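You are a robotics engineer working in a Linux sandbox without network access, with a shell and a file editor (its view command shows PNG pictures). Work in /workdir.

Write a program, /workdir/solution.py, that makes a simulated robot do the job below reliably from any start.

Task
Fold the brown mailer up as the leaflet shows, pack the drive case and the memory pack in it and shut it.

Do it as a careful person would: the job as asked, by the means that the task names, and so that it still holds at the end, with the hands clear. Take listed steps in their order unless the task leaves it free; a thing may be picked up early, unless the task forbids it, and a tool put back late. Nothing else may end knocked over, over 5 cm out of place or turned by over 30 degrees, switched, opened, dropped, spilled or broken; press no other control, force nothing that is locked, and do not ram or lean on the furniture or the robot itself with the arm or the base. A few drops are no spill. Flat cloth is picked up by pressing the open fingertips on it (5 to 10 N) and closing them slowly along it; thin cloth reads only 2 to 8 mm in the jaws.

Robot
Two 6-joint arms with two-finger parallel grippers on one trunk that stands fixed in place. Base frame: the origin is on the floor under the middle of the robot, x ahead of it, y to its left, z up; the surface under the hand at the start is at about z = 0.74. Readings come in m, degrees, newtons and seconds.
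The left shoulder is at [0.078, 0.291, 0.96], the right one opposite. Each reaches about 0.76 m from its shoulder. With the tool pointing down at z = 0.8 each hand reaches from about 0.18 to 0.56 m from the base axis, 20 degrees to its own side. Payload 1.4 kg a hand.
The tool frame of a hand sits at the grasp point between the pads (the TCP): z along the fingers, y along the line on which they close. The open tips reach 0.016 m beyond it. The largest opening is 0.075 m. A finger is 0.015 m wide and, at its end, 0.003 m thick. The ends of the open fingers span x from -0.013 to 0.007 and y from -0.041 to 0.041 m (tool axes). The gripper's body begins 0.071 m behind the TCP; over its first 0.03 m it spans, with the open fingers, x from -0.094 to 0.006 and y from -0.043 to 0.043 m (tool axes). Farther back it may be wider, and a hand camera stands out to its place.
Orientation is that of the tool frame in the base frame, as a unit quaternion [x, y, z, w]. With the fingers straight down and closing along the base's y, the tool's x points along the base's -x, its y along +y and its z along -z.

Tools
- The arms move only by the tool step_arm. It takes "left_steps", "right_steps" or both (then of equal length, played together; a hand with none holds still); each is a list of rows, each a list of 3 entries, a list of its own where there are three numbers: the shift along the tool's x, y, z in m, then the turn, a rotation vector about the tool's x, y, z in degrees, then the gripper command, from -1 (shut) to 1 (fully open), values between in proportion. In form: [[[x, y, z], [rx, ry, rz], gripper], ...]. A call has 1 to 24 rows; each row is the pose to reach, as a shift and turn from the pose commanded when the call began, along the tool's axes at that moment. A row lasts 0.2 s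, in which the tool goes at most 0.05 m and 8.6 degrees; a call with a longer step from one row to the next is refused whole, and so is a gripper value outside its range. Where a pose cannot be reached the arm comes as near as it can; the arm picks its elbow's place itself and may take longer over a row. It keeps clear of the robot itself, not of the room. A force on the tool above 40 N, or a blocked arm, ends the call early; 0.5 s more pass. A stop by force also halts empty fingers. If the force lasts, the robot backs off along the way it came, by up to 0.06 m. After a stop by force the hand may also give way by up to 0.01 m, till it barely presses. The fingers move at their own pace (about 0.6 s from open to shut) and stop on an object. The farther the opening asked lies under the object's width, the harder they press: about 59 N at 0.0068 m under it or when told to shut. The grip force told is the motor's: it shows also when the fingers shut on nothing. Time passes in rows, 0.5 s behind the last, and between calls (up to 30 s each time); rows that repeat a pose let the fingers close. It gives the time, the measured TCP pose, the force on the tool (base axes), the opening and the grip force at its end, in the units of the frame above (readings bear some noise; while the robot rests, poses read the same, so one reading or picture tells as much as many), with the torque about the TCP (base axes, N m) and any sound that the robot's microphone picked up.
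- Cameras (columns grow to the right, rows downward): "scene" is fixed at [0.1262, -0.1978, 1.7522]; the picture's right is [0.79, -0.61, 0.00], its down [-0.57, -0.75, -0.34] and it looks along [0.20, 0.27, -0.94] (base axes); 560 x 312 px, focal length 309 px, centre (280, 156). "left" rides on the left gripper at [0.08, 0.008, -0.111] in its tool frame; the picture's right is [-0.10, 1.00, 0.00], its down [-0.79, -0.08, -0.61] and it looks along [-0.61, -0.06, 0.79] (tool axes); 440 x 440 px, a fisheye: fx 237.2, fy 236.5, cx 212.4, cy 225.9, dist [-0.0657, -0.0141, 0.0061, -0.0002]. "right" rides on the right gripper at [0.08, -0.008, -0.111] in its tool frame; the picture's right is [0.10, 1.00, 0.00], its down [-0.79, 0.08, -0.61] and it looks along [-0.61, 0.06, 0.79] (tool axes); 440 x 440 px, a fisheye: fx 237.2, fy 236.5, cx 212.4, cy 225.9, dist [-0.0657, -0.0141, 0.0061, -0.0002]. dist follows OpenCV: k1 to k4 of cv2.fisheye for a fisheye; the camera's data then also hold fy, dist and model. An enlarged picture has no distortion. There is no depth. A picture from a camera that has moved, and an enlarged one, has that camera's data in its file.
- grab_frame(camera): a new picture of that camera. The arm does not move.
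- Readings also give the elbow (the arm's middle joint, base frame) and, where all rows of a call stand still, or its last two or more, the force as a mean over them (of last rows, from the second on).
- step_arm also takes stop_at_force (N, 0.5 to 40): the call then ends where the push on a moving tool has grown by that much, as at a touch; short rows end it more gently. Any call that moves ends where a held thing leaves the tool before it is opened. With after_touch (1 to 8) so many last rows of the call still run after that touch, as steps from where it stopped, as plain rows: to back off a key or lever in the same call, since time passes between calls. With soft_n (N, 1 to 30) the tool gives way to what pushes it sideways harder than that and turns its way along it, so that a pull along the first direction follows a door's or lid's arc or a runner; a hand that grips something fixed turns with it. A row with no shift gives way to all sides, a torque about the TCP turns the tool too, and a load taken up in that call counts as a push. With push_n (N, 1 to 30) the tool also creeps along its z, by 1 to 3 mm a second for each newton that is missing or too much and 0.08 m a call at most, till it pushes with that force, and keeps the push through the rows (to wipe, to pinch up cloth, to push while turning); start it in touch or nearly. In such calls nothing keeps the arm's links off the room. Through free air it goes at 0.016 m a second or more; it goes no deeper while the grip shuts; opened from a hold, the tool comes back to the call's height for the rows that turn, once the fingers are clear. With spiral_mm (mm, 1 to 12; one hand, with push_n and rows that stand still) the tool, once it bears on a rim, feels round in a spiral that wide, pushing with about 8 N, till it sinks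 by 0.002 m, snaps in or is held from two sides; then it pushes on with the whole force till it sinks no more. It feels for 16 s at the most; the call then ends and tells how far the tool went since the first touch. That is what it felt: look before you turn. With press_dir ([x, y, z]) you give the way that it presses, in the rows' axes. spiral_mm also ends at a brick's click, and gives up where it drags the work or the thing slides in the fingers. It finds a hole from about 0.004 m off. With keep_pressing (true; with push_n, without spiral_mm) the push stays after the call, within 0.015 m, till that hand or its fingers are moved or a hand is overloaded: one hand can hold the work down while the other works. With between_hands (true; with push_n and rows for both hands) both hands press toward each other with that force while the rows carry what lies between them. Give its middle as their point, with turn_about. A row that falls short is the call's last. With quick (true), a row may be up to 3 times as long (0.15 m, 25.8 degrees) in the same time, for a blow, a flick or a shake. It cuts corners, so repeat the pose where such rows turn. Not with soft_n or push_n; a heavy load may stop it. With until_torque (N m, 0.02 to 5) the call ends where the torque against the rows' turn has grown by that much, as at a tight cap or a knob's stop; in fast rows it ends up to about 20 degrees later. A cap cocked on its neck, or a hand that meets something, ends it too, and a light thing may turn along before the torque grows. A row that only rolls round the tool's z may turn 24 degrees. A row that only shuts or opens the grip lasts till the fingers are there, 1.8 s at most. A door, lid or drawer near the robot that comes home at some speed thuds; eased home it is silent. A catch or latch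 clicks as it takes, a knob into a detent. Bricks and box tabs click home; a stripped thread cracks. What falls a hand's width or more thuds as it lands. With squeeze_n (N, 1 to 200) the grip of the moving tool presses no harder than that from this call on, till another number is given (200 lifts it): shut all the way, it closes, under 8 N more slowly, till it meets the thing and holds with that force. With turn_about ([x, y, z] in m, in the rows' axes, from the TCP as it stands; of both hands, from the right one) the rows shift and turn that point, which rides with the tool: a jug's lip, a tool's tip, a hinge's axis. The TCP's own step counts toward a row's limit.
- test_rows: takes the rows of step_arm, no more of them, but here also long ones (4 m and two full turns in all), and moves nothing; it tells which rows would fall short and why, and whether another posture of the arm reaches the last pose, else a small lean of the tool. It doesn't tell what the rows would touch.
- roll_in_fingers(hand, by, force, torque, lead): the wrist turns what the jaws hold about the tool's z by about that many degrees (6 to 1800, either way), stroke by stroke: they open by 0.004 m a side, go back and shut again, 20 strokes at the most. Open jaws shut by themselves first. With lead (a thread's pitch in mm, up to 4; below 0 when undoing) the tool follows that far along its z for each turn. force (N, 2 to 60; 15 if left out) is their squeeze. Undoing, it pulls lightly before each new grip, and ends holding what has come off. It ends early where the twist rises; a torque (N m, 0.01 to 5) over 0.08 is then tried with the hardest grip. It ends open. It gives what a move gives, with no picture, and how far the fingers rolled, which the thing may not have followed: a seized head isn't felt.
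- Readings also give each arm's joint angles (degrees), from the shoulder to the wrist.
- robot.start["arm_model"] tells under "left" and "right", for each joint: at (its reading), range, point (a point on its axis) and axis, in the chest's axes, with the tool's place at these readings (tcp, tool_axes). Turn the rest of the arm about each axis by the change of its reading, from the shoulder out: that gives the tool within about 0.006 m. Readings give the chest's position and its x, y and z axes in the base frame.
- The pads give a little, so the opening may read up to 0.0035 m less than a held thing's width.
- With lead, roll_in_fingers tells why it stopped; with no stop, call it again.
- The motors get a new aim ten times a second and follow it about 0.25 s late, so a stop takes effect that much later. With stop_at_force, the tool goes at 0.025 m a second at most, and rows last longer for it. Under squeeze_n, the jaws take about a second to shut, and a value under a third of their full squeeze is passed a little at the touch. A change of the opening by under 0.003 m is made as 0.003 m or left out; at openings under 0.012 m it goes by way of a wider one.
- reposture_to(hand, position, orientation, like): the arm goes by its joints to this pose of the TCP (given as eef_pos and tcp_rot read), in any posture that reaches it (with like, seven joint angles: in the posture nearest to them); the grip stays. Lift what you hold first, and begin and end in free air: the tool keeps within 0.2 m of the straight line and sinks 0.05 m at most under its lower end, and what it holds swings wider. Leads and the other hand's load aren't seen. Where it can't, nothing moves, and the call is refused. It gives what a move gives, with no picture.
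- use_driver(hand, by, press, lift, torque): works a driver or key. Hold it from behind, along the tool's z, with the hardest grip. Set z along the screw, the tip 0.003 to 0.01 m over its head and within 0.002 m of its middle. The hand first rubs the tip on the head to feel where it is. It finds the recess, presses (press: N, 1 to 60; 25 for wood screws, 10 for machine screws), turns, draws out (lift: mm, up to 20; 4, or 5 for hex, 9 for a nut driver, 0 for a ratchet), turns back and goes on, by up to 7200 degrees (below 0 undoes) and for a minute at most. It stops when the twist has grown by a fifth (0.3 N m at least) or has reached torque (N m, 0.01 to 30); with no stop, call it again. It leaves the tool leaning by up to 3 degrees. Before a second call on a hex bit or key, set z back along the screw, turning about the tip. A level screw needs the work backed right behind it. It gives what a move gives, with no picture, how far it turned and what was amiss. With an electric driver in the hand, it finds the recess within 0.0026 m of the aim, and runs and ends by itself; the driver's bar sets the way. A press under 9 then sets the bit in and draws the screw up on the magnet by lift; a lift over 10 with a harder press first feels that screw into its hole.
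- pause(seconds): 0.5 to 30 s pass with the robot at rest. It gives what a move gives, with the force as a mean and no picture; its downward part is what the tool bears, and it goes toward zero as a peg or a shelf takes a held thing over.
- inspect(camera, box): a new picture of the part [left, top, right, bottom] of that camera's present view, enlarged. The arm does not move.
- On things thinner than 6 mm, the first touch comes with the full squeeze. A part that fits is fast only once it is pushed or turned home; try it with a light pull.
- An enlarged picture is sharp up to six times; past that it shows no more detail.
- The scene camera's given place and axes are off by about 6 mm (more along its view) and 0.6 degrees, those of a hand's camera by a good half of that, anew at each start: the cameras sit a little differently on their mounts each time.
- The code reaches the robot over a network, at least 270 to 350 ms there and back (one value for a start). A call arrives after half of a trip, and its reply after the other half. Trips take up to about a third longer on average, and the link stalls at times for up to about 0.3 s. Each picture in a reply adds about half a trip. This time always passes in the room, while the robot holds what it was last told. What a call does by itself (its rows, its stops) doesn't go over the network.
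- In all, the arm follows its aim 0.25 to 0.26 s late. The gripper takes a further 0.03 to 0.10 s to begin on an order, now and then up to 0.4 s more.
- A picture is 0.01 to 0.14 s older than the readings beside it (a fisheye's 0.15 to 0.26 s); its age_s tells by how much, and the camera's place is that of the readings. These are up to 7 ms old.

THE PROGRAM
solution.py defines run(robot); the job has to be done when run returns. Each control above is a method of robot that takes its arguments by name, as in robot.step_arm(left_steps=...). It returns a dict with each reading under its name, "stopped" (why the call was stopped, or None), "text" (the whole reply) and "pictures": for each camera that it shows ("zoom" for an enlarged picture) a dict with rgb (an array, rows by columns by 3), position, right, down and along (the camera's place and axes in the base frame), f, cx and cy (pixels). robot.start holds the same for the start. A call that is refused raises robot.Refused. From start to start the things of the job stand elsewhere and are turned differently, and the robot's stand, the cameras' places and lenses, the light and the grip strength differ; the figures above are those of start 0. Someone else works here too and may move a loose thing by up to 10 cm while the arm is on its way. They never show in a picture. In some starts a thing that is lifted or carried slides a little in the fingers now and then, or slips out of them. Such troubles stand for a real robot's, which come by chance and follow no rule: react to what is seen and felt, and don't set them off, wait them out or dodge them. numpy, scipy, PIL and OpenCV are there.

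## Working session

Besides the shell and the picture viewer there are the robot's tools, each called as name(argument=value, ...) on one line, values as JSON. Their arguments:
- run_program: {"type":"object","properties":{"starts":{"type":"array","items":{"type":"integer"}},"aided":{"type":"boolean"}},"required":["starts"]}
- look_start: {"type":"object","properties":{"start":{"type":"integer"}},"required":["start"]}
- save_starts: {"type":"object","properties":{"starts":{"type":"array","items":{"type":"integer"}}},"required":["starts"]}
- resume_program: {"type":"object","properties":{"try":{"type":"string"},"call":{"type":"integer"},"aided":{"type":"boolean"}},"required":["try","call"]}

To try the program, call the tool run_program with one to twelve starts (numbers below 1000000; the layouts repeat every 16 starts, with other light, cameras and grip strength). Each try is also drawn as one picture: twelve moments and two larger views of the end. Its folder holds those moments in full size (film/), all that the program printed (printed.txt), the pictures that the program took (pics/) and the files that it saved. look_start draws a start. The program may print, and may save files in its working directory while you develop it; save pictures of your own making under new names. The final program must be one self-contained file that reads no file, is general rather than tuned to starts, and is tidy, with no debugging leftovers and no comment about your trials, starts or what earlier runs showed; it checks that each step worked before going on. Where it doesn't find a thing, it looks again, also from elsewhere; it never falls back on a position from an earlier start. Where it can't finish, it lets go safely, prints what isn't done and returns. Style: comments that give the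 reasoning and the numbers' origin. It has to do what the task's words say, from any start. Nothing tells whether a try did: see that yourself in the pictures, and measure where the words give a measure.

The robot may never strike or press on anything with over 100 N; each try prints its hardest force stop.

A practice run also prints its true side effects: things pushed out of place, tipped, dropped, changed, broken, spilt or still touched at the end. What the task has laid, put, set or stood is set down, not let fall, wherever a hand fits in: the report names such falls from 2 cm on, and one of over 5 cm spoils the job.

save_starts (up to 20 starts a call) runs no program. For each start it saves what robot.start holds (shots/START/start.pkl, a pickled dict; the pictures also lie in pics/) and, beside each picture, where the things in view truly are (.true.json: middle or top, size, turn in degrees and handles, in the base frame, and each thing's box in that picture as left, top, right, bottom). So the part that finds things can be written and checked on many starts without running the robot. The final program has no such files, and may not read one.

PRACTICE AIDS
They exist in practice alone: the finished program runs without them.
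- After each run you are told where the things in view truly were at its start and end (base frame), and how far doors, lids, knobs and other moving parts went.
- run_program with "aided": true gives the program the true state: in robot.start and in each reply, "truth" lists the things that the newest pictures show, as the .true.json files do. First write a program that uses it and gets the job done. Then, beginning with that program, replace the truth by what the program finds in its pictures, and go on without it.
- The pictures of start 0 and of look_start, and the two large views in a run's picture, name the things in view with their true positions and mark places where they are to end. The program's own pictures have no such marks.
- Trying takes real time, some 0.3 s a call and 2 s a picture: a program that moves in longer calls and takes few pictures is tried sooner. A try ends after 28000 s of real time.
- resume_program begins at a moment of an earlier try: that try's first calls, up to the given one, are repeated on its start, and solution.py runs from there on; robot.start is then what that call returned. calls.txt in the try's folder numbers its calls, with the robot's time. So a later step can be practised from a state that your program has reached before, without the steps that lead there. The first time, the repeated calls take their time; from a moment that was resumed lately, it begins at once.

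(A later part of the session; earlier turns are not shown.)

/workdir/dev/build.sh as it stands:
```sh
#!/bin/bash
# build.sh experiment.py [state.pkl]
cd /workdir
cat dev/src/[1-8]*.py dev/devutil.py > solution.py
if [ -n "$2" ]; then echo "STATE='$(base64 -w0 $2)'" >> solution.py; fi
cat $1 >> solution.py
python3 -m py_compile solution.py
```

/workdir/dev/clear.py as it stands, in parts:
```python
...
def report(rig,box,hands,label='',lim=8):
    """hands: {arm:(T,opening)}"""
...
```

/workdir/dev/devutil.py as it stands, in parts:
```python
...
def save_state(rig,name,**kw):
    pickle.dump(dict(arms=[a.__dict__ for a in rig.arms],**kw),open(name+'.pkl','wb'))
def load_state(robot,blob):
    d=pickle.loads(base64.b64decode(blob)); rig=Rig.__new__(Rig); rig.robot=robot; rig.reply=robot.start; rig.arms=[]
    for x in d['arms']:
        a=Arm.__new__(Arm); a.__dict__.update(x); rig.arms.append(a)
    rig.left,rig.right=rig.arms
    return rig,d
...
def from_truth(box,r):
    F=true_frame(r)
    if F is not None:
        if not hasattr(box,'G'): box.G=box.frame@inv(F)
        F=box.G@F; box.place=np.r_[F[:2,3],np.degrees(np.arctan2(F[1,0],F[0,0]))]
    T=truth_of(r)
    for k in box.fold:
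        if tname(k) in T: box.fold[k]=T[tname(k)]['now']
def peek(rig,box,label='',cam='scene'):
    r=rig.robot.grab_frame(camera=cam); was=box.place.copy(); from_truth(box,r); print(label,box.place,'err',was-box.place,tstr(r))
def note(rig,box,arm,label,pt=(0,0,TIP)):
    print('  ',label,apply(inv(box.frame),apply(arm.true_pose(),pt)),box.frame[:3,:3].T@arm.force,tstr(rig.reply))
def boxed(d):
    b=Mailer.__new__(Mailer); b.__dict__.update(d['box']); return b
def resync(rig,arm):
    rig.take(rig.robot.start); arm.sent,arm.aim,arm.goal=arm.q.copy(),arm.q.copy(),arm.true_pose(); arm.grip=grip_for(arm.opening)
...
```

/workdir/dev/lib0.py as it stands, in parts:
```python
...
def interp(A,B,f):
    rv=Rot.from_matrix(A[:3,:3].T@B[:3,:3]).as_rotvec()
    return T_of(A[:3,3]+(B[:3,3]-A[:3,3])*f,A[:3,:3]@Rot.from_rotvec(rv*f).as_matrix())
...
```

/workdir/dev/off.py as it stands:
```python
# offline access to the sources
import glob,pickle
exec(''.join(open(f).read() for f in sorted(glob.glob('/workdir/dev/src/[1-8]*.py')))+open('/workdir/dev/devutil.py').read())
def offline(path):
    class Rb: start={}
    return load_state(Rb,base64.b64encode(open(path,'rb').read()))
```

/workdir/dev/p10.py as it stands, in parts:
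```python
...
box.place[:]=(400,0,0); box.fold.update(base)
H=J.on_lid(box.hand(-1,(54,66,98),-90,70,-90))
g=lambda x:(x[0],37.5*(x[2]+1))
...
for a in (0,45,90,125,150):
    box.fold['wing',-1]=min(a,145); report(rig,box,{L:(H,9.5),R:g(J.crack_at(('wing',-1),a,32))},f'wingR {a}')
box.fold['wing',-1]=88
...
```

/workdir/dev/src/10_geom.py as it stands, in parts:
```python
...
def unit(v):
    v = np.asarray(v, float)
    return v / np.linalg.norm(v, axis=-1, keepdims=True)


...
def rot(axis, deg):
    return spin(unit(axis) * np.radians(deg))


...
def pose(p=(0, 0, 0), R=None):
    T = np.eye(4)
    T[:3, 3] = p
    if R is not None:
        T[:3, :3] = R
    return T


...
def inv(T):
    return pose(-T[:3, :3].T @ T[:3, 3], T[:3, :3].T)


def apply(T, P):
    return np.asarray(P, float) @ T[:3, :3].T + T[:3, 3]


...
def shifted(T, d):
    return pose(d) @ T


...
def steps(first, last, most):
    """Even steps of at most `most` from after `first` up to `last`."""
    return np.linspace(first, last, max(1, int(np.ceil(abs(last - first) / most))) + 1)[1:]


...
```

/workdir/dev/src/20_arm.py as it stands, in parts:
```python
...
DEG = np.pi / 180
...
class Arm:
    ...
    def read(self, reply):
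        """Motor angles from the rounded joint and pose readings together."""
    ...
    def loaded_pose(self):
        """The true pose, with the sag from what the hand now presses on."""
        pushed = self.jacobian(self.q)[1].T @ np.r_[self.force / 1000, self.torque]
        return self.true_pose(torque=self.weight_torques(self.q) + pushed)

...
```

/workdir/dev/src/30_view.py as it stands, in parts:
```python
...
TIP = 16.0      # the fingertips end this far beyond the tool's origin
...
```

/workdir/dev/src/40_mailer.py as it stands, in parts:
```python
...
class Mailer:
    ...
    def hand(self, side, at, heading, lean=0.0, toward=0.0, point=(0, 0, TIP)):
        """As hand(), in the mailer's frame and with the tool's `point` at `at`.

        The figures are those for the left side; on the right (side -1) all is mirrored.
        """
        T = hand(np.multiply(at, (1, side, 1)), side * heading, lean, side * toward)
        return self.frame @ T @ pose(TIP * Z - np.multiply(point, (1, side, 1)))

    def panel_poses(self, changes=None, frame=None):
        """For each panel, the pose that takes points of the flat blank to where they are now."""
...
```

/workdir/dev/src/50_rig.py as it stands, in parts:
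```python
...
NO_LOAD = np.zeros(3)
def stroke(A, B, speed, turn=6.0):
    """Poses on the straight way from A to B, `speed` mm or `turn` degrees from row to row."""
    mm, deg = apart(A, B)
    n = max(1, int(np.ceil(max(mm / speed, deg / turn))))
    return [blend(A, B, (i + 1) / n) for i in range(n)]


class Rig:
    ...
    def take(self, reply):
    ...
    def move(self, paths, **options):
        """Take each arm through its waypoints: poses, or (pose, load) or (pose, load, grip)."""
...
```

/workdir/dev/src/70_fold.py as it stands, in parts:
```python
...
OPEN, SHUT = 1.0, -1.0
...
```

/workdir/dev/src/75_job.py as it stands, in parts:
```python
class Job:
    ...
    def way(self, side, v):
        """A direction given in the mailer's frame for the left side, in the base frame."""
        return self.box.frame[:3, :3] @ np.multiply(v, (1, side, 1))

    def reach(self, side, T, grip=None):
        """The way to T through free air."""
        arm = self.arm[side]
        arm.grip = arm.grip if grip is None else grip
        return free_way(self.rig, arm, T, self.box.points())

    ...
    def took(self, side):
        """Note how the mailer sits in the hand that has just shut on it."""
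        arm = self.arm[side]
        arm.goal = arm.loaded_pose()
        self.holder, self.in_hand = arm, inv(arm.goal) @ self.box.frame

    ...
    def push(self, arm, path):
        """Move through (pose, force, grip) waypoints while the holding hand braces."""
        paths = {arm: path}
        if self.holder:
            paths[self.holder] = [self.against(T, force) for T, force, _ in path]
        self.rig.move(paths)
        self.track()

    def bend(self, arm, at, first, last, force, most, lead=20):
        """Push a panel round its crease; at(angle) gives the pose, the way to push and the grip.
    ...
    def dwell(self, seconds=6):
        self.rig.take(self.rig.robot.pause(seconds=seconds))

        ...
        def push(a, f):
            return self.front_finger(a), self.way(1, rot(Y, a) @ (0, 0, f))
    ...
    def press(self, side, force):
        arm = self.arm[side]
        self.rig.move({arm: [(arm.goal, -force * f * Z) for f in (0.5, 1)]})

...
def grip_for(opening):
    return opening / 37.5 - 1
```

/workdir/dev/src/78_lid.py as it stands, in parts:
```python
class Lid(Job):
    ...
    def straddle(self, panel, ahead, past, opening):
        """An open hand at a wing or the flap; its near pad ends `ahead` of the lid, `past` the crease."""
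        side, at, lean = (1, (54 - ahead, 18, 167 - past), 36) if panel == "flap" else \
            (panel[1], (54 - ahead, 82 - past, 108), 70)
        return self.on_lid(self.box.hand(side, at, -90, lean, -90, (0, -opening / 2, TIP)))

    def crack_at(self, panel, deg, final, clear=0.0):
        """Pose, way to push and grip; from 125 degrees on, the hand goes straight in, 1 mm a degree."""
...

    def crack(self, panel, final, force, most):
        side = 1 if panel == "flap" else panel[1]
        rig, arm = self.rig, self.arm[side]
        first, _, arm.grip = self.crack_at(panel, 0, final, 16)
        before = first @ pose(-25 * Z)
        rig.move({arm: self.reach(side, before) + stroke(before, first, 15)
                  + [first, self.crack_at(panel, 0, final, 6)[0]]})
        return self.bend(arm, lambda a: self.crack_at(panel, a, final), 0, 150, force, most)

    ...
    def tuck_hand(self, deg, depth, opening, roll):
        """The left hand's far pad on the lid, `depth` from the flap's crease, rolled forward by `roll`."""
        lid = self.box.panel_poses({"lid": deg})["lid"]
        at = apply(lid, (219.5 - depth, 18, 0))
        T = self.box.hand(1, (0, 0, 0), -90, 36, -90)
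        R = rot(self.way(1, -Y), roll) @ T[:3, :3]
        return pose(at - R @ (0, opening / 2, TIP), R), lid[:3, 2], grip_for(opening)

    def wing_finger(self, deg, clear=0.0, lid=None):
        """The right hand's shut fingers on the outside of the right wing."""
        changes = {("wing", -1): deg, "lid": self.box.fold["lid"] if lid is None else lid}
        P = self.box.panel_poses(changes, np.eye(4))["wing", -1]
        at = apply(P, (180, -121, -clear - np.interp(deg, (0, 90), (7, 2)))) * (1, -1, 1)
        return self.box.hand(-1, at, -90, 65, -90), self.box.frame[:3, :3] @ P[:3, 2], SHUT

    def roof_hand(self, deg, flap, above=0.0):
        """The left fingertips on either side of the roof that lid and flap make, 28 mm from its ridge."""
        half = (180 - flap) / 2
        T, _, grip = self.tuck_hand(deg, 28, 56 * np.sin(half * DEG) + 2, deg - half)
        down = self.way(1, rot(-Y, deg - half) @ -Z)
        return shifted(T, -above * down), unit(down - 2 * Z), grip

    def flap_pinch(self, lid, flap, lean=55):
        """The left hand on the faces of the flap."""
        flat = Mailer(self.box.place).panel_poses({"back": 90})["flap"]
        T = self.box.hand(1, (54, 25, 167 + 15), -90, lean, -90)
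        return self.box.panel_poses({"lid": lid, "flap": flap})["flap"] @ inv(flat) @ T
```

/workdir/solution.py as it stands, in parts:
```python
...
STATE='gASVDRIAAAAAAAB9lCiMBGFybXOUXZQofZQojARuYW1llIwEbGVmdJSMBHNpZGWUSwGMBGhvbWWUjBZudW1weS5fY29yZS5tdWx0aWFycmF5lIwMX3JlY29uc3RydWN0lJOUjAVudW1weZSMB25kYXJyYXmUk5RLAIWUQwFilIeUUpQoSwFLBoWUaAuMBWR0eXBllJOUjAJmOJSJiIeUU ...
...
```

```bash
cd /workdir && grep -n "grab_frame" runs/059_start3/calls.txt | tail -9 | head -4; python3 - <<'E'
p='/workdir/dev/src/78_lid.py'; s=open(p).read()
s=s.replace("def crack(self, panel, final, force, most):","def crack(self, panel, final, force, most, last=150):").replace("0, 150, force, most)","0, last, force, most)").replace("flap, lean=55)","flap, lean=45)")
open(p,'w').write(s)
E
cat > dev/e35.py <<'E'
def run(robot):
    rig,d=load_state(robot,STATE); L,R=rig.arms; box=boxed(d); J=Lid(rig,box); rig.take(robot.start)
    J.took(-1); J.press(-1,5)
    J.crack('flap',32,6,10,110); J.dwell(4); note(rig,box,L,'dwelt')
    J.push(L,[(T,f*w,g) for (T,w,g),f in ((J.crack_at('flap',a,32),np.interp(a,(70,100),(0,2))) for a in steps(110,45,9))]); peek(rig,box,'flap')
    T=J.flap_pinch(0,60); before=T@pose(-70*Z)
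    rig.move({L:J.reach(1,before,grip_for(44))+[before]+stroke(before,T,15)+[(T,NO_LOAD,SHUT)]*6}); peek(rig,box,f'pinched {L.opening}')
    if not 1<L.opening<4 or box.fold['wing',1]<80: return
    T=R.goal; rig.move({R:[T,T]+[(T,NO_LOAD,grip_for(20))]*3+stroke(T,shifted(T,J.way(-1,(0,90,20))),20)}); peek(rig,box,'R off')
    J.took(1); J.press(1,7)
    first=J.wing_finger(0,16)[0]; before=first@pose(-40*Z)
    rig.move({R:J.reach(-1,before,SHUT)+stroke(before,first,15)+[first,J.wing_finger(0,6)[0]]})
    _,f=J.bend(R,J.wing_finger,0,100,3,7); peek(rig,box,'wing')
    save_state(rig,'s9',box=box.__dict__)
    H=inv(box.panel_poses()['flap'])@L.goal; roll=box.fold['flap']+box.fold['lid']
    def lean(a,f):
        P=box.panel_poses({'lid':a,'flap':roll-a})
        return P['flap']@H, f*P['lid'][:3,2]-min(7,f/np.tan(max(a,1)*DEG))*P['lid'][:3,0]
    for aa in (steps(0,16,4),steps(16,32,4),steps(32,50,4)):
        rig.move({L:[lean(a,min(3.2,a/5)) for a in aa],R:[(T,2*w) for T,w,_ in (J.wing_finger(96,0,a) for a in aa)]}); note(rig,box,R,aa[-1])
    rig.move({R:stroke(R.goal,shifted(R.goal,J.way(-1,(0,90,40))),15)}); J.dwell(4); peek(rig,box,'leant')
    if box.fold['lid']<38 or box.fold['wing',1]<80: return
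    rig.move({L:[lean(a,np.interp(a,(30,50),(0.5,2.5))) for a in steps(50,30,4)]}); note(rig,box,L,'30')
    rows=[(L.goal,NO_LOAD,grip_for(g)) for g in steps(3,72,10)]
    rig.move({L:rows+rows[-1:]}); note(rig,box,L,'open')
    rig.move({L:stroke(L.goal,L.goal@pose(-70*Z),12)}); peek(rig,box,'off')
    save_state(rig,'s11',box=box.__dict__)
    a0,f0=box.fold['lid'],box.fold['flap']
    def row(a,fl,f,ab=0):
        T,w,g=J.roof_hand(a,fl,ab); return T,f*w,g
    first=row(a0,f0,0,30)
    rig.move({L:J.reach(1,first[0],first[2])+[first]+[row(a0,f0,0,h) for h in steps(30,0,7)]+[row(a0,f0,1.5)]}); note(rig,box,L,'on')
    for aa in (steps(a0,40,2),steps(40,48,2),steps(48,56,2),steps(56,68,3)):
        rig.move({L:[row(a,np.interp(a,(a0+5,54,68),(f0,112,108)),np.interp(a,(a0,50),(1.5,3))) for a in aa]}); note(rig,box,L,f'{aa[-1]} {L.opening}')
    def trow(*r):
        T,w,g=J.tuck_hand(*r); return T,-3.5*Z,g
    rig.move({L:[trow(68,28,35,r) for r in steps(32,0,6)]+[trow(69,28,g,-(g-35)/3) for g in steps(35,60,4)]}); note(rig,box,L,'rolled')
    J.bend(L,lambda a:J.tuck_hand(a,28,60,-9),69,92,4,10,10)
    rig.move({L:[(L.goal,-8*Z)]}); J.dwell(8); note(rig,box,L,'dwelt')
    rig.move({L:[(L.goal,-3*Z),L.goal]+stroke(L.goal,shifted(L.goal,70*Z),8)}); peek(rig,box,'free')
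    J.dwell(20); peek(rig,box,'later')
E
dev/build.sh dev/e35.py runs/059_start3/s8.pkl
```

```text
188:188 441.2 s grab_frame
191:191 452.0 s grab_frame
206:206 485.8 s grab_frame
217:217 506.2 s grab_frame
```

resume_program(try="059_start3", call=206, aided=true)

```text
start 3: the program ran to its end; ended at 547 s after 30 calls; force stops 0; side effects: mailer flap is still touched; picture: runs/061_start3/film.png
truly, at the start (base frame, m): brown mailer middle [0.383, -0.011, 0.741], turned -83.0 degrees; drive case middle [0.408, 0.301, 0.748], turned -161.0 degrees; brown mailer inside top [0.387, -0.011, 0.743], turned -83.0 degrees; memory pack middle [0.384, -0.375, 0.748], turned -52.0 degrees; brown mailer right inner wall middle [0.408, -0.201, 0.741], turned to 0.0 degrees (shut 90.0, open 0.0); brown mailer right wall top middle [0.404, -0.168, 0.741], turned to 0.0 degrees (shut 90.0, open 0.0); brown mailer right front ear middle [0.316, -0.135, 0.741], turned to -0.0 degrees (shut 90.0, open 0.0); brown mailer right outer wall middle [0.4, -0.134, 0.741], turned to -0.0 degrees (shut 90.0, open 0.0); brown mailer left front ear middle [0.286, 0.091, 0.741], turned to -0.0 degrees (shut 90.0, open 0.0); brown mailer right back ear middle [0.481, -0.113, 0.741], turned to 0.0 degrees (shut 90.0, open 0.0); brown mailer left outer wall middle [0.367, 0.112, 0.741], turned to -0.0 degrees (shut 90.0, open 0.0); brown mailer left wall top middle [0.363, 0.145, 0.741], turned to 0.0 degrees (shut 90.0, open 0.0); brown mailer left inner wall middle [0.358, 0.178, 0.741], turned to 0.0 degrees (shut 90.0, open 0.0); brown mailer front wall middle [0.3, -0.022, 0.741], turned to 0.0 degrees (shut 90.0, open 0.0); brown mailer back wall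 middle [0.467, 0.0, 0.741], turned to -0.0 degrees (shut 90.0, open 0.0); brown mailer left back ear middle [0.451, 0.112, 0.741], turned to 0.0 degrees (shut 90.0, open 0.0)
truly, at the end (base frame, m): brown mailer middle [0.383, 0.003, 0.741], turned -93.0 degrees; drive case middle [0.408, 0.301, 0.748], turned -161.0 degrees; brown mailer inside top [0.387, 0.003, 0.743], turned -93.0 degrees; memory pack middle [0.384, -0.375, 0.748], turned -52.0 degrees; brown mailer tuck flap middle [0.348, 0.004, 0.898], turned to 27.7 degrees (shut 90.0, open 0.0); brown mailer lid middle [0.404, 0.002, 0.844], turned to 35.7 degrees (shut 90.0, open 0.0); brown mailer right lid wing middle [0.382, -0.081, 0.831], turned to 87.0 degrees (shut 90.0, open 0.0); brown mailer left wall top middle [0.387, 0.093, 0.803], turned to 81.2 degrees (shut 90.0, open 0.0); brown mailer right wall top middle [0.379, -0.087, 0.803], turned to 80.8 degrees (shut 90.0, open 0.0); brown mailer right outer wall middle [0.378, -0.091, 0.772], turned to 89.6 degrees (shut 90.0, open 0.0); brown mailer front wall middle [0.329, 0.005, 0.772], turned to 90.5 degrees (shut 90.0, open 0.0); brown mailer right inner wall middle [0.379, -0.084, 0.774], turned to 98.4 degrees (shut 90.0, open 0.0); brown mailer left front ear middle [0.357, 0.094, 0.77], turned to 89.5 degrees (shut 90.0, open 0.0); brown mailer left inner wall middle [0.387, 0.089, 0.774], turned to 98.0 degrees (shut 90.0, open 0.0); brown mailer left outer wall middle [0.387, 0.096, 0.772], turned to 89.6 degrees (shut 90.0, open 0.0); brown mailer back wall middle [0.436, 0.0, 0.772], turned to 91.3 degrees (shut 90.0, open 0.0)
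truly, parts that move: brown mailer right inner wall turns from 90 (shut) to 0 (open) degrees: 0 at the start, 0 to 99.6 on the way, 98.4 at the end; brown mailer right wall top turns from 90 (shut) to 0 (open) degrees: 0 at the start, 0 to 80.9 on the way, 80.8 at the end; brown mailer right front ear turns from 90 (shut) to 0 (open) degrees: -0 at the start, -0 to 89.5 on the way, 89.5 at the end; brown mailer right outer wall turns from 90 (shut) to 0 (open) degrees: -0 at the start, -0 to 89.7 on the way, 89.6 at the end; brown mailer left front ear turns from 90 (shut) to 0 (open) degrees: -0 at the start, -0 to 89.9 on the way, 89.5 at the end; brown mailer right back ear turns from 90 (shut) to 0 (open) degrees: 0 at the start, 0 to 0 on the way, 0 at the end; brown mailer left outer wall turns from 90 (shut) to 0 (open) degrees: -0 at the start, -0 to 90.4 on the way, 89.6 at the end; brown mailer left wall top turns from 90 (shut) to 0 (open) degrees: 0 at the start, 0 to 81.4 on the way, 81.2 at the end
   20 21 F6.0 [ 74.7  21.5 201.2] [ 9.3 -0.2  2.6] [386 -1 742 y-2 t1] front=91 back=89 lid=1 flap=14 topL=81 innerL=98 wingL=87 feR=90 outerR=90 topR=81 innerR=98
   41 27 F5.7 [ 71.9  21.4 200.4] [7.4 0.2 4.8] [386 -1 742 y-2 t0] flap=16
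   47 48 F6.9 [ 58.7  21.8 192.8] [ 7.3 -1.1  4.8] [386 -1 742 y-2 t0] flap=42
   68 75 F6.8 [ 49.8  22.  177.5] [ 5.4 -0.2  4.4] [386 -1 742 y-2 t0] flap=73
   95 96 F5.6 [ 51.5  20.5 164.2] [1.7 0.3 5.2] [386 0 742 y-2 t0] flap=96
   110 115 F5.4 [ 52.8  20.9 152.6] [ 2.6 -0.2  4.2] [386 0 742 y-2 t0] lid=0 flap=119
   dwelt [ 52.9  20.9 152.4] [ 1.8 -0.2  4.2] [386 0 742 y-2 t0] 
flap [375.9   2.3  -2.7] err [-0.7 -0.6 -0.2] [386 1 742 y-3 t0] lid=-1 flap=69
pinched 2.1 [375.8   2.5  -3.1] err [ 0.1 -0.2  0.3] [386 1 742 y-3 t0] flap=62
R off [376.    2.3  -2.8] err [-0.2  0.2 -0.2] [386 1 742 y-3 t0] outerL=90
   20 19 F3.0 [  48.5 -120.6  124.1] [ 4.5 -1.1 -1. ] [386 2 741 y-4 t0] wingR=15
   39 42 F3.3 [  33.  -113.8  125.9] [ 4.8 -1.7 -1.9] [386 2 741 y-4 t0] wingR=41
   62 64 F2.6 [  22.3 -102.9  129.4] [ 2.5 -1.6  0.2] [386 2 741 y-4 t0] wingR=63
   84 88 F2.2 [ 17.2 -86.5 129.3] [ 2.5 -2.2 -0.2] [385 2 742 y-4 t0] lid=-0 wingR=86
   100 99 F1.5 [ 17.1 -79.3 128.1] [-0.2 -2.1  0.3] [385 2 742 y-4 t0] wingR=96
wing [375.    3.3  -3.6] err [-2.8 -1.4 -0.2] [385 2 742 y-4 t0] 
   16.0 [ -1.4 -80.7 113.5] [ 3.2 -1.8 -1.2] [384 3 742 y-3 t0] back=91 lid=12 flap=48
   32.0 [-14.7 -80.7  97.5] [ 0.2 -2.   0.9] [382 3 742 y-3 t0] lid=22 flap=39 wingR=95
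   50.0 [-22.2 -79.3  76.8] [ 0.6 -1.2  2.1] [382 3 742 y-3 t0] lid=36 flap=28 feL=90 wingR=98
leant [373.1   4.   -2.6] err [ 1.9 -0.7 -1.1] [383 3 741 y-3 t0] wingR=87
```

```bash
cd /workdir && tail -1 runs/061_start3/calls.txt; python3 - <<'E'
s=open('/workdir/dev/e35.py').read().split('\n')
i=[k for k,l in enumerate(s) if "rows=[(L.goal" in l][0]
head=s[:2]+['''    resync(rig,L); resync(rig,R); L.grip=SHUT; from_truth(box,rig.reply)
    H=inv(box.panel_poses()['flap'])@L.loaded_pose(); roll=box.fold['flap']+box.fold['lid']-3
    def lean(a):
        P=box.panel_poses({'lid':a,'flap':roll-a})
        return P['flap']@H, unit(P['lid'][:3,2]-Z), SHUT
    a,f=J.bend(L,lean,36,50,5,11,8); J.dwell(4); peek(rig,box,'leant')
    for aa in (steps(50,42,4),steps(42,34,4),steps(34,26,4)):
        rig.move({L:[(lean(a)[0],lean(a)[1]*np.interp(a,(26,50),(1,f-3))) for a in aa]}); note(rig,box,L,aa[-1])''']
open('/workdir/dev/e36.py','w').write('\n'.join(head+s[i:]))
E
dev/build.sh dev/e36.py runs/061_start3/s9.pkl
```

```text
236 546.7 s grab_frame
```

resume_program(try="061_start3", call=236, aided=true)

```text
start 3: the program crashed; ended at 571 s after 10 calls; force stops 0; side effects: mailer lid is still touched; picture: runs/062_start3/film.png
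truly, at the start (base frame, m): brown mailer middle [0.383, -0.011, 0.741], turned -83.0 degrees; drive case middle [0.408, 0.301, 0.748], turned -161.0 degrees; brown mailer inside top [0.387, -0.011, 0.743], turned -83.0 degrees; memory pack middle [0.384, -0.375, 0.748], turned -52.0 degrees; brown mailer right inner wall middle [0.408, -0.201, 0.741], turned to 0.0 degrees (shut 90.0, open 0.0); brown mailer right wall top middle [0.404, -0.168, 0.741], turned to 0.0 degrees (shut 90.0, open 0.0); brown mailer right front ear middle [0.316, -0.135, 0.741], turned to -0.0 degrees (shut 90.0, open 0.0); brown mailer right outer wall middle [0.4, -0.134, 0.741], turned to -0.0 degrees (shut 90.0, open 0.0); brown mailer left front ear middle [0.286, 0.091, 0.741], turned to -0.0 degrees (shut 90.0, open 0.0); brown mailer right back ear middle [0.481, -0.113, 0.741], turned to 0.0 degrees (shut 90.0, open 0.0); brown mailer left outer wall middle [0.367, 0.112, 0.741], turned to -0.0 degrees (shut 90.0, open 0.0); brown mailer left wall top middle [0.363, 0.145, 0.741], turned to 0.0 degrees (shut 90.0, open 0.0); brown mailer left inner wall middle [0.358, 0.178, 0.741], turned to 0.0 degrees (shut 90.0, open 0.0); brown mailer front wall middle [0.3, -0.022, 0.741], turned to 0.0 degrees (shut 90.0, open 0.0); brown mailer back wall middle [0.467, 0.0, 0.741], turned to -0.0 degrees (shut 90.0, open 0.0); brown mailer left back ear middle [0.451, 0.112, 0.741], turned to 0.0 degrees (shut 90.0, open 0.0)
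truly, at the end (base frame, m): drive case middle [0.408, 0.301, 0.748], turned -161.0 degrees; memory pack middle [0.384, -0.375, 0.748], turned -52.0 degrees; brown mailer left wall top middle [0.381, 0.113, 0.819], turned to 81.2 degrees (shut 90.0, open 0.0); brown mailer lid middle [0.381, 0.023, 0.819], turned to 88.1 degrees (shut 90.0, open 0.0); brown mailer left lid wing middle [0.389, 0.105, 0.798], turned to 88.9 degrees (shut 90.0, open 0.0); brown mailer tuck flap middle [0.306, 0.023, 0.792], turned to -6.4 degrees (shut 90.0, open 0.0); brown mailer left outer wall middle [0.392, 0.116, 0.791], turned to 89.6 degrees (shut 90.0, open 0.0); brown mailer front wall middle [0.343, 0.023, 0.769], turned to 90.5 degrees (shut 90.0, open 0.0); brown mailer back wall middle [0.442, 0.022, 0.811], turned to 91.3 degrees (shut 90.0, open 0.0); brown mailer right wall top middle [0.38, -0.068, 0.819], turned to 80.8 degrees (shut 90.0, open 0.0); brown mailer right outer wall middle [0.392, -0.071, 0.791], turned to 89.6 degrees (shut 90.0, open 0.0); brown mailer right lid wing middle [0.389, -0.06, 0.798], turned to 88.9 degrees (shut 90.0, open 0.0); brown mailer right inner wall middle [0.392, -0.064, 0.792], turned to 98.4 degrees (shut 90.0, open 0.0); mailer leaflet middle [0.761, -0.103, 0.873], turned -91.0 degrees
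truly, parts that move: brown mailer right inner wall turns from 90 (shut) to 0 (open) degrees: 0 at the start, 0 to 98.4 on the way, 98.4 at the end; brown mailer right wall top turns from 90 (shut) to 0 (open) degrees: 0 at the start, 0 to 80.8 on the way, 80.8 at the end; brown mailer right front ear turns from 90 (shut) to 0 (open) degrees: -0 at the start, -0 to -0 on the way, -0 at the end; brown mailer right outer wall turns from 90 (shut) to 0 (open) degrees: -0 at the start, -0 to 89.6 on the way, 89.6 at the end; brown mailer left front ear turns from 90 (shut) to 0 (open) degrees: -0 at the start, -0 to -0 on the way, -0 at the end; brown mailer right back ear turns from 90 (shut) to 0 (open) degrees: 0 at the start, 0 to 0 on the way, 0 at the end; brown mailer left outer wall turns from 90 (shut) to 0 (open) degrees: -0 at the start, -0 to 89.6 on the way, 89.6 at the end; brown mailer left wall top turns from 90 (shut) to 0 (open) degrees: 0 at the start, 0 to 81.2 on the way, 81.2 at the end
   44 79 F5.0 [-72.4  39.9  91.4] [ 0.3 -1.1  3.3] [378 18 746 y-4 t3] front=90 back=91 lid=81 flap=-32 outerL=90 topL=81 innerL=98 wingL=89 outerR=90 topR=81 innerR=98 wingR=89
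leant [366.9  20.7  -3.6] err [  6.1 -16.6   1.1] [377 19 747 y-4 t3] lid=82 flap=-34
   42.0 [-66.9  38.9  94.4] [-1.   0.2  0.1] [376 33 747 y-5 t4] lid=81 flap=-32
   34.0 [-53.6  38.7 101.7] [-1.3  0.3 -0.5] [388 32 748 y-5 t4] lid=77 flap=-27
   26.0 [-37.8  37.4 109.8] [-0.8 -0.1  0. ] [401 31 747 y-5 t4] lid=72 flap=-22
   open [-35.8  39.6 109.7] [0.3 0.5 0.1] [400 29 741 y-5 t0] lid=59 flap=-5
off [389.8  30.4  -4.7] err [-23.   -9.7   1.1] [400 29 741 y-5 t0] 
      way left 14 -10.3 [-70 150 220]
   on [-76.2  30.1  87.9] [ 2.7 -0.3  7.3] [404 22 762 y0 t23] lid=88 flap=-6
Traceback (most recent call last):
  File "solution.py", line 1426, in run
    rig.move({L:[row(a,np.interp(a,(a0+5,54,68),(f0,112,108)),np.interp(a,(a0,50),(1.5,3))) for a in aa]}); note(rig,box,L,f'{aa[-1]} {L.opening}')
    ~~~~~~~~^^^^^^^^^^^^^^^^^^^^^^^^^^^^^^^^^^^^^^^^^^^^^^^^^^^^^^^^^^^^^^^^^^^^^^^^^^^^^^^^^^^^^^^^^^^^^^
  File "solution.py", line 659, in move
    raise Failed(f"the {arm.name} hand does not reach {T[:3, 3].round()}")
<run_path>.Failed: the left hand does not reach [369.  60. 877.]
```

```bash
cd /workdir && grep grab runs/061_start3/calls.txt | tail -2; python3 - <<'E'
s=open('/workdir/dev/e35.py').read().split('\n')
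i=[k for k,l in enumerate(s) if "rows=[(L.goal" in l][0]
head=s[:2]+['''    H=inv(box.panel_poses()['flap'])@L.goal; roll=box.fold['flap']+box.fold['lid']
    def lean(a,f):
        P=box.panel_poses({'lid':a,'flap':roll+a/8-a})
        return P['flap']@H, f*P['lid'][:3,2]-min(7,f/np.tan(max(a,1)*DEG))*P['lid'][:3,0]
    for aa in (steps(0,12,4),steps(12,24,4),steps(24,36,4)):
        rig.move({L:[lean(a,np.interp(a,(0,14,36),(0.5,3.5,5.5))) for a in aa],R:[(T,2*w) for T,w,_ in (J.wing_finger(96,0,a) for a in aa)]}); note(rig,box,L,aa[-1]); print(apply(inv(box.frame),apply(L.goal,TIP*Z)),apply(inv(box.frame),apply(L.loaded_pose(),TIP*Z)))
    rig.move({R:stroke(R.goal,shifted(R.goal,J.way(-1,(0,90,40))),15)}); J.dwell(3); peek(rig,box,'leant')
    rig.move({L:[lean(a,np.interp(a,(22,36),(0.5,4))) for a in steps(36,22,3)]}); note(rig,box,L,'22')''']
t='\n'.join(head+s[i:]).replace("    def row(a","    if a0>45 or f0<50: return\n    def row(a")
open('/workdir/dev/e36.py','w').write(t)
E
dev/build.sh dev/e36.py runs/061_start3/s9.pkl;  cat > /tmp/t.py <<'E'
exec(open('/workdir/dev/p10.py').read().split('H=J.on_lid')[0]); g=lambda x:(x[0],37.5*(x[2]+1))
box.fold['wing',1]=box.fold['wing',-1]=88
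for x in (335,355,375):
  box.place[0]=x;box.fold['lid']=21; box.fold['flap']=65; report(rig,box,{L:g(J.roof_hand(21,65,30))},'roof')
E
python3 /tmp/t.py
```

```text
230 533.3 s grab_frame
236 546.7 s grab_frame
roof | L q=[27, 50, 54, 87, 41, -56] MISS 2
roof | L q=[26, 57, 41, 87, 41, -57] MISS 27
roof | L q=[25, 66, 23, 87, 42, -59] MISS 118
```

```bash
cd /workdir && python3 - <<'E'
p='/workdir/dev/src/78_lid.py'; s=open(p).read()
a=s.index('    def roof_hand'); b=s.index('    def flap_pinch')
s=s[:a]+'''    def roof_hand(self, lid, flap, above=0.0, slack=0.0):
        """The left fingertips astride the roof of lid and flap; the near one is 30 mm down the flap."""
        roll = np.arcsin(30 / 34 * np.sin(flap * DEG)) / DEG - 90 + lid
        at = apply(self.box.panel_poses({"lid": lid, "flap": flap})["flap"], (219.5 + 30, 18, 0))
        R = rot(self.way(1, -Y), max(roll, -16)) @ self.box.hand(1, (0, 0, 0), -90, 36, -90)[:3, :3]
        return pose(at + above * Z - R @ (0, -(36 + slack) / 2, TIP), R), -Z, grip_for(36 + slack)

'''+s[b:]
open(p,'w').write(s)
p='/workdir/dev/e36.py'; s=open(p).read()
s=s.replace("J.roof_hand(a,fl,ab)","J.roof_hand(a,fl,ab,np.interp(a,(a0,a0+12),(12,0)))").replace("np.interp(a,(a0+5,54,68),(f0,112,108)),np.interp(a,(a0,50),(1.5,3))","np.interp(a,(a0,35,54,68),(f0,90,111,108)),np.interp(a,(a0,30),(1.5,3))").replace("(steps(a0,40,2),steps(40,48,2)","(steps(a0,35,2),steps(35,48,2)").replace("trow(68,28,35,r)","trow(68,28,36,r)")
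open(p,'w').write(s)
E
dev/build.sh dev/e36.py runs/061_start3/s9.pkl; python3 /tmp/t.py
```

```text
roof | L q=[33, 24, 86, 58, 51, -48]
roof | L q=[31, 29, 79, 61, 51, -50]
roof | L q=[30, 33, 73, 65, 51, -52]
```

resume_program(try="061_start3", call=230, aided=true)

```text
start 3: the program ran to its end; ended at 614 s after 28 calls; force stops 0; side effects: mailer lid is still touched; mailer flap is still touched; picture: runs/063_start3/film.png
truly, at the start (base frame, m): brown mailer middle [0.383, -0.011, 0.741], turned -83.0 degrees; drive case middle [0.408, 0.301, 0.748], turned -161.0 degrees; brown mailer inside top [0.387, -0.011, 0.743], turned -83.0 degrees; memory pack middle [0.384, -0.375, 0.748], turned -52.0 degrees; brown mailer right inner wall middle [0.408, -0.201, 0.741], turned to 0.0 degrees (shut 90.0, open 0.0); brown mailer right wall top middle [0.404, -0.168, 0.741], turned to 0.0 degrees (shut 90.0, open 0.0); brown mailer right front ear middle [0.316, -0.135, 0.741], turned to -0.0 degrees (shut 90.0, open 0.0); brown mailer right outer wall middle [0.4, -0.134, 0.741], turned to -0.0 degrees (shut 90.0, open 0.0); brown mailer left front ear middle [0.286, 0.091, 0.741], turned to -0.0 degrees (shut 90.0, open 0.0); brown mailer right back ear middle [0.481, -0.113, 0.741], turned to 0.0 degrees (shut 90.0, open 0.0); brown mailer left outer wall middle [0.367, 0.112, 0.741], turned to -0.0 degrees (shut 90.0, open 0.0); brown mailer left wall top middle [0.363, 0.145, 0.741], turned to 0.0 degrees (shut 90.0, open 0.0); brown mailer left inner wall middle [0.358, 0.178, 0.741], turned to 0.0 degrees (shut 90.0, open 0.0); brown mailer front wall middle [0.3, -0.022, 0.741], turned to 0.0 degrees (shut 90.0,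 open 0.0); brown mailer back wall middle [0.467, 0.0, 0.741], turned to -0.0 degrees (shut 90.0, open 0.0); brown mailer left back ear middle [0.451, 0.112, 0.741], turned to 0.0 degrees (shut 90.0, open 0.0)
truly, at the end (base frame, m): brown mailer middle [0.29, 0.017, 0.755], turned -91.0 degrees; drive case middle [0.408, 0.301, 0.748], turned -161.0 degrees; brown mailer inside top [0.294, 0.017, 0.755], turned -91.0 degrees; brown mailer tuck flap middle [0.336, 0.017, 0.911], turned to 81.0 degrees (shut 90.0, open 0.0); brown mailer lid middle [0.36, 0.017, 0.853], turned to 11.2 degrees (shut 90.0, open 0.0); brown mailer left lid wing middle [0.338, 0.1, 0.854], turned to 87.1 degrees (shut 90.0, open 0.0); brown mailer right lid wing middle [0.343, -0.081, 0.854], turned to 44.2 degrees (shut 90.0, open 0.0); brown mailer left wall top middle [0.306, 0.107, 0.815], turned to 81.2 degrees (shut 90.0, open 0.0); brown mailer back wall middle [0.349, 0.017, 0.771], turned to 90.3 degrees (shut 90.0, open 0.0); brown mailer right wall top middle [0.304, -0.073, 0.814], turned to 87.8 degrees (shut 90.0, open 0.0); brown mailer front wall middle [0.245, 0.018, 0.798], turned to 90.5 degrees (shut 90.0, open 0.0); brown mailer left inner wall middle [0.298, 0.104, 0.786], turned to 98.0 degrees (shut 90.0, open 0.0); brown mailer left outer wall middle [0.298, 0.111, 0.785], turned to 89.6 degrees (shut 90.0, open 0.0); brown mailer right outer wall middle [0.297, -0.076, 0.785], turned to 89.5 degrees (shut 90.0, open 0.0); brown mailer right inner wall middle [0.297, -0.069, 0.785], turned to 91.5 degrees (shut 90.0, open 0.0); mailer leaflet middle [0.761, -0.103, 0.873], turned -91.0 degrees
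truly, parts that move: brown mailer right inner wall turns from 90 (shut) to 0 (open) degrees: 0 at the start, 0 to 98.4 on the way, 91.5 at the end; brown mailer right wall top turns from 90 (shut) to 0 (open) degrees: 0 at the start, 0 to 87.8 on the way, 87.8 at the end; brown mailer right front ear turns from 90 (shut) to 0 (open) degrees: -0 at the start, -0 to -0 on the way, -0 at the end; brown mailer right outer wall turns from 90 (shut) to 0 (open) degrees: -0 at the start, -0 to 89.6 on the way, 89.5 at the end; brown mailer left front ear turns from 90 (shut) to 0 (open) degrees: -0 at the start, -0 to -0 on the way, -0 at the end; brown mailer right back ear turns from 90 (shut) to 0 (open) degrees: 0 at the start, 0 to 0 on the way, 0 at the end; brown mailer left outer wall turns from 90 (shut) to 0 (open) degrees: -0 at the start, -0 to 89.6 on the way, 89.6 at the end; brown mailer left wall top turns from 90 (shut) to 0 (open) degrees: 0 at the start, 0 to 81.2 on the way, 81.2 at the end
   12.0 [ 16.   27.5 168.7] [ 0.9 -1.3  5.4] [385 2 741 y-4 t0] front=90 back=91 lid=8 flap=53 outerL=90 topL=81 innerL=98 wingL=87 outerR=90 topR=81 innerR=98 wingR=96
[ 19.6  27.5 172. ] [ 17.8  25.8 174.4]
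   24.0 [ -3.1  26.7 162.3] [-0.2  2.5 10.1] [385 2 741 y-3 t0] lid=18 flap=45
[ -1.3  27.5 165. ] [ -0.4  25.1 170.2]
   36.0 [-23.9  27.2 151.2] [-1.9  1.2 11.3] [385 2 742 y-3 t0] lid=31 flap=34 wingR=99
[-20.4  27.5 153.8] [-21.2  25.4 159.4]
leant [375.1   3.6  -3.1] err [-0.1 -0.3 -0.6] [385 2 742 y-3 t0] wingR=86
   22 [ -3.   28.1 165. ] [ 0.3 -0.5  0.1] [385 2 742 y-3 t0] lid=21 flap=43 wingR=80
   open [ -2.6  27.9 164.6] [-0.2  0.9 -0.9] [385 2 741 y-3 t0] lid=16 flap=53 wingR=56
off [375.1   3.2  -2.6] err [-0.   0.4 -0.4] [385 2 741 y-3 t0] 
   on [ 13.9  19.3 162. ] [-3.5  0.9  0.3] [385 2 741 y-3 t0] flap=67
   35.0 37.1 [ -3.5  19.3 139.4] [1.4 0.5 3.3] [382 3 741 y-2 t0] lid=22 flap=109 topR=86 innerR=94 wingR=53
   48.0 35.0 [ -2.6  15.  127. ] [2.6 0.9 4.1] [381 3 741 y-2 t0] lid=23 flap=129 wingR=49
   56.0 35.0 [ -0.3  12.8 119.4] [ 3.8 -0.1  5.5] [381 3 742 y-2 t0] lid=24 flap=139 topR=86 wingR=46
   68.0 35.3 [ -4.2   8.2 115.9] [2.8 2.  9.2] [372 1 743 y-3 t1] lid=26 flap=154 topR=87 innerR=92 wingR=42
   rolled [-24.4  12.4 104.7] [-0.4 -0.   7.1] [342 5 742 y-4 t1] lid=6 flap=108 wingR=44
   79 54 F4.0 [-21.3  10.8 103.5] [ 0.9  2.4 14.1] [342 5 746 y-4 t5] lid=12
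   79 54 F5.2 [-18.2  11.3 101.2] [ 0.5  1.6 15.9] [343 4 751 y-4 t10] lid=18
   79 55 F6.4 [-18.   11.4 100.9] [ 1.4  1.5 15.1] [343 4 751 y-4 t10] 
   79 55 F7.6 [-16.3  11.3  99.8] [ 0.8  1.4 15.7] [343 4 753 y-4 t13] lid=22
   79 55 F8.8 [-16.2  11.4  99.5] [ 0.4  1.3 15.5] [344 4 754 y-4 t13] 
   79 55 F10.0 [-15.5  11.6  98.9] [ 2.   1.4 16.3] [344 4 754 y-4 t14] lid=24
   dwelt [-14.5  11.7  99.3] [ 1.1  0.2 14.1] [344 4 755 y-4 t14] 
free [279.5  18.6  -0.3] err [ 95.7 -15.5  -2.3] [290 17 755 y-1 t15] lid=11 flap=81
later [279.5  18.6  -0.3] err [0. 0. 0.] [290 17 755 y-1 t15]
```

```bash
cd /workdir && python3 - <<'E'
s=open('/workdir/dev/e36.py').read()
s=s.replace("roll+a/8-a","roll+a/12-a")
s=s.replace("J.dwell(3); peek(rig,box,'leant')","""f=J.bend(L,lambda a:(lean(a,1)[0],unit(lean(a,1)[1]+0.3*box.panel_poses({'lid':a})['lid'][:3,2]),SHUT),36,54,8,12,7)[1]; J.dwell(4); peek(rig,box,'leant')""")
s=s.replace("np.interp(a,(22,36),(0.5,4))) for a in steps(36,22,3)","np.interp(a,(30,54),(0.3,3))) for a in steps(54,30,3)").replace("f0<50","f0<25 or box.fold['wing',-1]<80")
s=s.replace("np.interp(a,(a0,35,54,68),(f0,90,111,108)),np.interp(a,(a0,30),(1.5,3))","np.interp(a,(a0,42,54,68),(f0,88,108,106)),np.interp(a,(a0,45),(1,2.5))").replace("(steps(a0,35,2),steps(35,48,2)","(steps(a0,42,1),steps(42,48,1.5)")
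open('/workdir/dev/e36.py','w').write(s)
E
dev/build.sh dev/e36.py runs/061_start3/s9.pkl
```

```text
(no output)
```

resume_program(try="061_start3", call=230, aided=true)

```text
start 3: the program ran to its end; ended at 557 s after 11 calls; force stops 0; side effects: none; picture: runs/064_start3/film.png
truly, at the start (base frame, m): brown mailer middle [0.383, -0.011, 0.741], turned -83.0 degrees; drive case middle [0.408, 0.301, 0.748], turned -161.0 degrees; brown mailer inside top [0.387, -0.011, 0.743], turned -83.0 degrees; memory pack middle [0.384, -0.375, 0.748], turned -52.0 degrees; brown mailer right inner wall middle [0.408, -0.201, 0.741], turned to 0.0 degrees (shut 90.0, open 0.0); brown mailer right wall top middle [0.404, -0.168, 0.741], turned to 0.0 degrees (shut 90.0, open 0.0); brown mailer right front ear middle [0.316, -0.135, 0.741], turned to -0.0 degrees (shut 90.0, open 0.0); brown mailer right outer wall middle [0.4, -0.134, 0.741], turned to -0.0 degrees (shut 90.0, open 0.0); brown mailer left front ear middle [0.286, 0.091, 0.741], turned to -0.0 degrees (shut 90.0, open 0.0); brown mailer right back ear middle [0.481, -0.113, 0.741], turned to 0.0 degrees (shut 90.0, open 0.0); brown mailer left outer wall middle [0.367, 0.112, 0.741], turned to -0.0 degrees (shut 90.0, open 0.0); brown mailer left wall top middle [0.363, 0.145, 0.741], turned to 0.0 degrees (shut 90.0, open 0.0); brown mailer left inner wall middle [0.358, 0.178, 0.741], turned to 0.0 degrees (shut 90.0, open 0.0); brown mailer front wall middle [0.3, -0.022, 0.741], turned to 0.0 degrees (shut 90.0, open 0.0); brown mailer back wall middle [0.467, 0.0, 0.741], turned to -0.0 degrees (shut 90.0, open 0.0); brown mailer left back ear middle [0.451, 0.112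, 0.741], turned to 0.0 degrees (shut 90.0, open 0.0)
truly, at the end (base frame, m): brown mailer middle [0.404, 0.001, 0.741], turned -94.0 degrees; drive case middle [0.408, 0.301, 0.748], turned -161.0 degrees; memory pack middle [0.384, -0.375, 0.748], turned -52.0 degrees; brown mailer tuck flap middle [0.366, 0.004, 0.896], turned to 23.8 degrees (shut 90.0, open 0.0); brown mailer right lid wing middle [0.399, -0.082, 0.829], turned to 87.4 degrees (shut 90.0, open 0.0); brown mailer right wall top middle [0.397, -0.089, 0.803], turned to 80.8 degrees (shut 90.0, open 0.0); brown mailer left lid wing middle [0.412, 0.083, 0.829], turned to 87.5 degrees (shut 90.0, open 0.0); brown mailer right front ear middle [0.367, -0.087, 0.77], turned to 89.5 degrees (shut 90.0, open 0.0); brown mailer right outer wall middle [0.397, -0.093, 0.772], turned to 89.6 degrees (shut 90.0, open 0.0); brown mailer left wall top middle [0.411, 0.091, 0.803], turned to 81.2 degrees (shut 90.0, open 0.0); brown mailer right inner wall middle [0.397, -0.085, 0.774], turned to 98.4 degrees (shut 90.0, open 0.0); brown mailer lid middle [0.423, -0.001, 0.843], turned to 38.1 degrees (shut 90.0, open 0.0); brown mailer left inner wall middle [0.41, 0.087, 0.774], turned to 98.0 degrees (shut 90.0, open 0.0); brown mailer left outer wall middle [0.411, 0.094, 0.772], turned to 89.6 degrees (shut 90.0, open 0.0); brown mailer front wall middle [0.35, 0.005, 0.772], turned to 90.5 degrees (shut 90.0, open 0.0); brown mailer back wall middle [0.457, -0.003, 0.772], turned to 91.2 degrees (shut 90.0, open 0.0)
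truly, parts that move: brown mailer right inner wall turns from 90 (shut) to 0 (open) degrees: 0 at the start, 0 to 98.4 on the way, 98.4 at the end; brown mailer right wall top turns from 90 (shut) to 0 (open) degrees: 0 at the start, 0 to 80.8 on the way, 80.8 at the end; brown mailer right front ear turns from 90 (shut) to 0 (open) degrees: -0 at the start, -0 to 89.5 on the way, 89.5 at the end; brown mailer right outer wall turns from 90 (shut) to 0 (open) degrees: -0 at the start, -0 to 89.6 on the way, 89.6 at the end; brown mailer left front ear turns from 90 (shut) to 0 (open) degrees: -0 at the start, -0 to -0 on the way, -0 at the end; brown mailer right back ear turns from 90 (shut) to 0 (open) degrees: 0 at the start, 0 to 0 on the way, 0 at the end; brown mailer left outer wall turns from 90 (shut) to 0 (open) degrees: -0 at the start, -0 to 89.6 on the way, 89.6 at the end; brown mailer left wall top turns from 90 (shut) to 0 (open) degrees: 0 at the start, 0 to 81.2 on the way, 81.2 at the end
   12.0 [ 15.9  27.5 168.6] [ 1.2 -0.6  5.7] [385 2 741 y-4 t0] front=90 back=91 lid=9 flap=52 topL=81 innerL=98 wingL=87 feR=90 outerR=90 topR=81 innerR=98 wingR=97
[ 19.7  27.5 172.2] [ 17.9  25.7 174.6]
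   24.0 [ -3.1  26.7 162.5] [-0.8  2.1 10.6] [385 2 741 y-3 t0] lid=18 flap=44
[ -1.2  27.5 165.2] [ -0.4  25.  170.4]
   36.0 [-23.6  27.5 152.2] [-1.7  0.6 10.7] [384 2 741 y-3 t0] lid=31 flap=33 wingR=99
[-20.2  27.5 154.1] [-21.   25.4 160.2]
   43 52 F8.0 [-41.6  27.9 130.4] [-0.6  1.5  4.9] [391 1 741 y-4 t0] lid=52 flap=9 outerL=90 wingR=88
leant [383.3   2.6  -4.5] err [-8.4  0.7  0.8] [393 1 742 y-5 t0] lid=60 flap=-2 wingL=88
   22 [-19.6  29.4 150. ] [-1.7  0.7  0.1] [404 1 742 y-4 t0] lid=38 flap=24
   open [-17.4  28.1 155.7] [-0.4 -0.2 -1.3] [404 1 741 y-4 t0] 
off [393.9   2.6  -4. ] err [-10.6  -0.   -0.4] [404 1 741 y-4 t0]
```

```bash
cd /workdir
sed -i 's/(panel\[1\], (54 - ahead, 82 - past, 108), 70)/(panel[1], (54 - ahead, 82 - past, 106), 70 if panel[1] > 0 else 80)/' dev/src/78_lid.py; cat > /tmp/t.py <<'E'
exec(open('/workdir/dev/p10.py').read().split('H=J.on_lid')[0]); g=lambda x:(x[0],37.5*(x[2]+1))
box.fold['wing',1]=88
for pl in ((375,0,-3),(375,0,-12)):
  box.place[:]=pl; box.fold['flap']=48; print(pl)
  for a in (0,45,90,110,125,140,150):
    box.fold['wing',-1]=min(a,145); report(rig,box,{L:(J.flap_pinch(0,48),3),R:g(J.crack_at(('wing',-1),a,32))},f'wingR {a}')
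  box.fold['wing',-1]=88
  for a,p,o in ((45,48,52),(60,46,70),(60,20,70)): report(rig,box,{L:(J.flap_pinch(0,48),3),R:(J.straddle(('wing',-1),a,p,o),o)},'off')
E
python3 /tmp/t.py | sed 's/tip([^)]*)//g'
```

```text
(375, 0, -3)
wingR 0 | L q=[35, 5, 136, -24, 70, -66]  fing(flap:0) | R q=[0, 39, 107, 16, 11, -72]  fing(wingR:0) | hands 159 links 266
wingR 45 | L q=[35, 5, 136, -24, 70, -66]  fing(flap:0) | R q=[1, 33, 119, 2, 11, -64]  fing(wingR:5) | hands 150 links 253
wingR 90 | L q=[35, 5, 136, -24, 70, -66]  fing(flap:0) | R q=[6, 31, 128, -24, 14, -44]  | hands 127 links 222
wingR 110 | L q=[35, 5, 136, -24, 70, -66]  fing(flap:0) | R q=[9, 32, 129, -33, 16, -38]  fing(wingR:8) | hands 114 links 208
wingR 125 | L q=[35, 5, 136, -24, 70, -66]  fing(flap:0) | R q=[11, 33, 129, -37, 17, -34]  fing(lid:6,wingR:6) | hands 105 links 199
wingR 140 | L q=[35, 5, 136, -24, 70, -66]  fing(flap:0) | R q=[13, 33, 129, -42, 19, -29]  fing(lid:2,flap:5,wingR:3) | hands 93 links 184
wingR 150 | L q=[35, 5, 136, -24, 70, -66]  fing(flap:0) | R q=[14, 34, 129, -45, 20, -27]  fing(lid:0,flap:2,wingR:0) | hands 84 links 174
off | L q=[35, 5, 136, -24, 70, -66]  fing(flap:0) | R q=[15, 34, 130, -46, 21, -27] fing(lid:6,flap:6,wingR:0) | hands 86 links 173
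off | L q=[35, 5, 136, -24, 70, -66]  fing(flap:0) | R q=[15, 33, 132, -47, 21, -27] | hands 88 links 172
off | L q=[35, 5, 136, -24, 70, -66]  fing(flap:0) | R q=[11, 31, 132, -39, 17, -34] | hands 109 links 197
(375, 0, -12)
wingR 0 | L q=[31, 8, 133, -20, 60, -74]  fing(flap:0) | R q=[-2, 31, 130, -29, 15, -42]  fing(wingR:0) | hands 159 links 266
wingR 45 | L q=[31, 8, 133, -20, 60, -74]  fing(flap:0) | R q=[1, 28, 139, -41, 17, -35]  fing(wingR:5) | hands 150 links 253
wingR 90 | L q=[31, 8, 133, -20, 60, -74]  fing(flap:0) | R q=[7, 29, 142, -55, 22, -25]  | hands 127 links 222
wingR 110 | L q=[31, 8, 133, -20, 60, -74]  fing(flap:0) | R q=[10, 30, 142, -58, 24, -22]  fing(wingR:8) | hands 114 links 208
wingR 125 | L q=[31, 8, 133, -20, 60, -74]  fing(flap:0) | R q=[11, 31, 141, -59, 26, -20]  fing(lid:6,wingR:6) | hands 105 links 199
wingR 140 | L q=[31, 8, 133, -20, 60, -74]  fing(flap:0) | R q=[14, 32, 140, -61, 28, -18]  fing(lid:2,flap:5,wingR:3) | hands 93 links 184
wingR 150 | L q=[31, 8, 133, -20, 60, -74]  fing(flap:0) | R q=[15, 32, 139, -62, 29, -17]  fing(lid:0,flap:2,wingR:0) | hands 84 links 174
off | L q=[31, 8, 133, -20, 60, -74]  fing(flap:0) | R q=[16, 32, 140, -63, 30, -16] fing(lid:6,flap:6,wingR:0) | hands 86 links 173
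off | L q=[31, 8, 133, -20, 60, -74]  fing(flap:0) | R q=[16, 31, 141, -64, 30, -16] | hands 88 links 172
off | L q=[31, 8, 133, -20, 60, -74]  fing(flap:0) | R q=[12, 29, 144, -62, 26, -20] | hands 109 links 197
```

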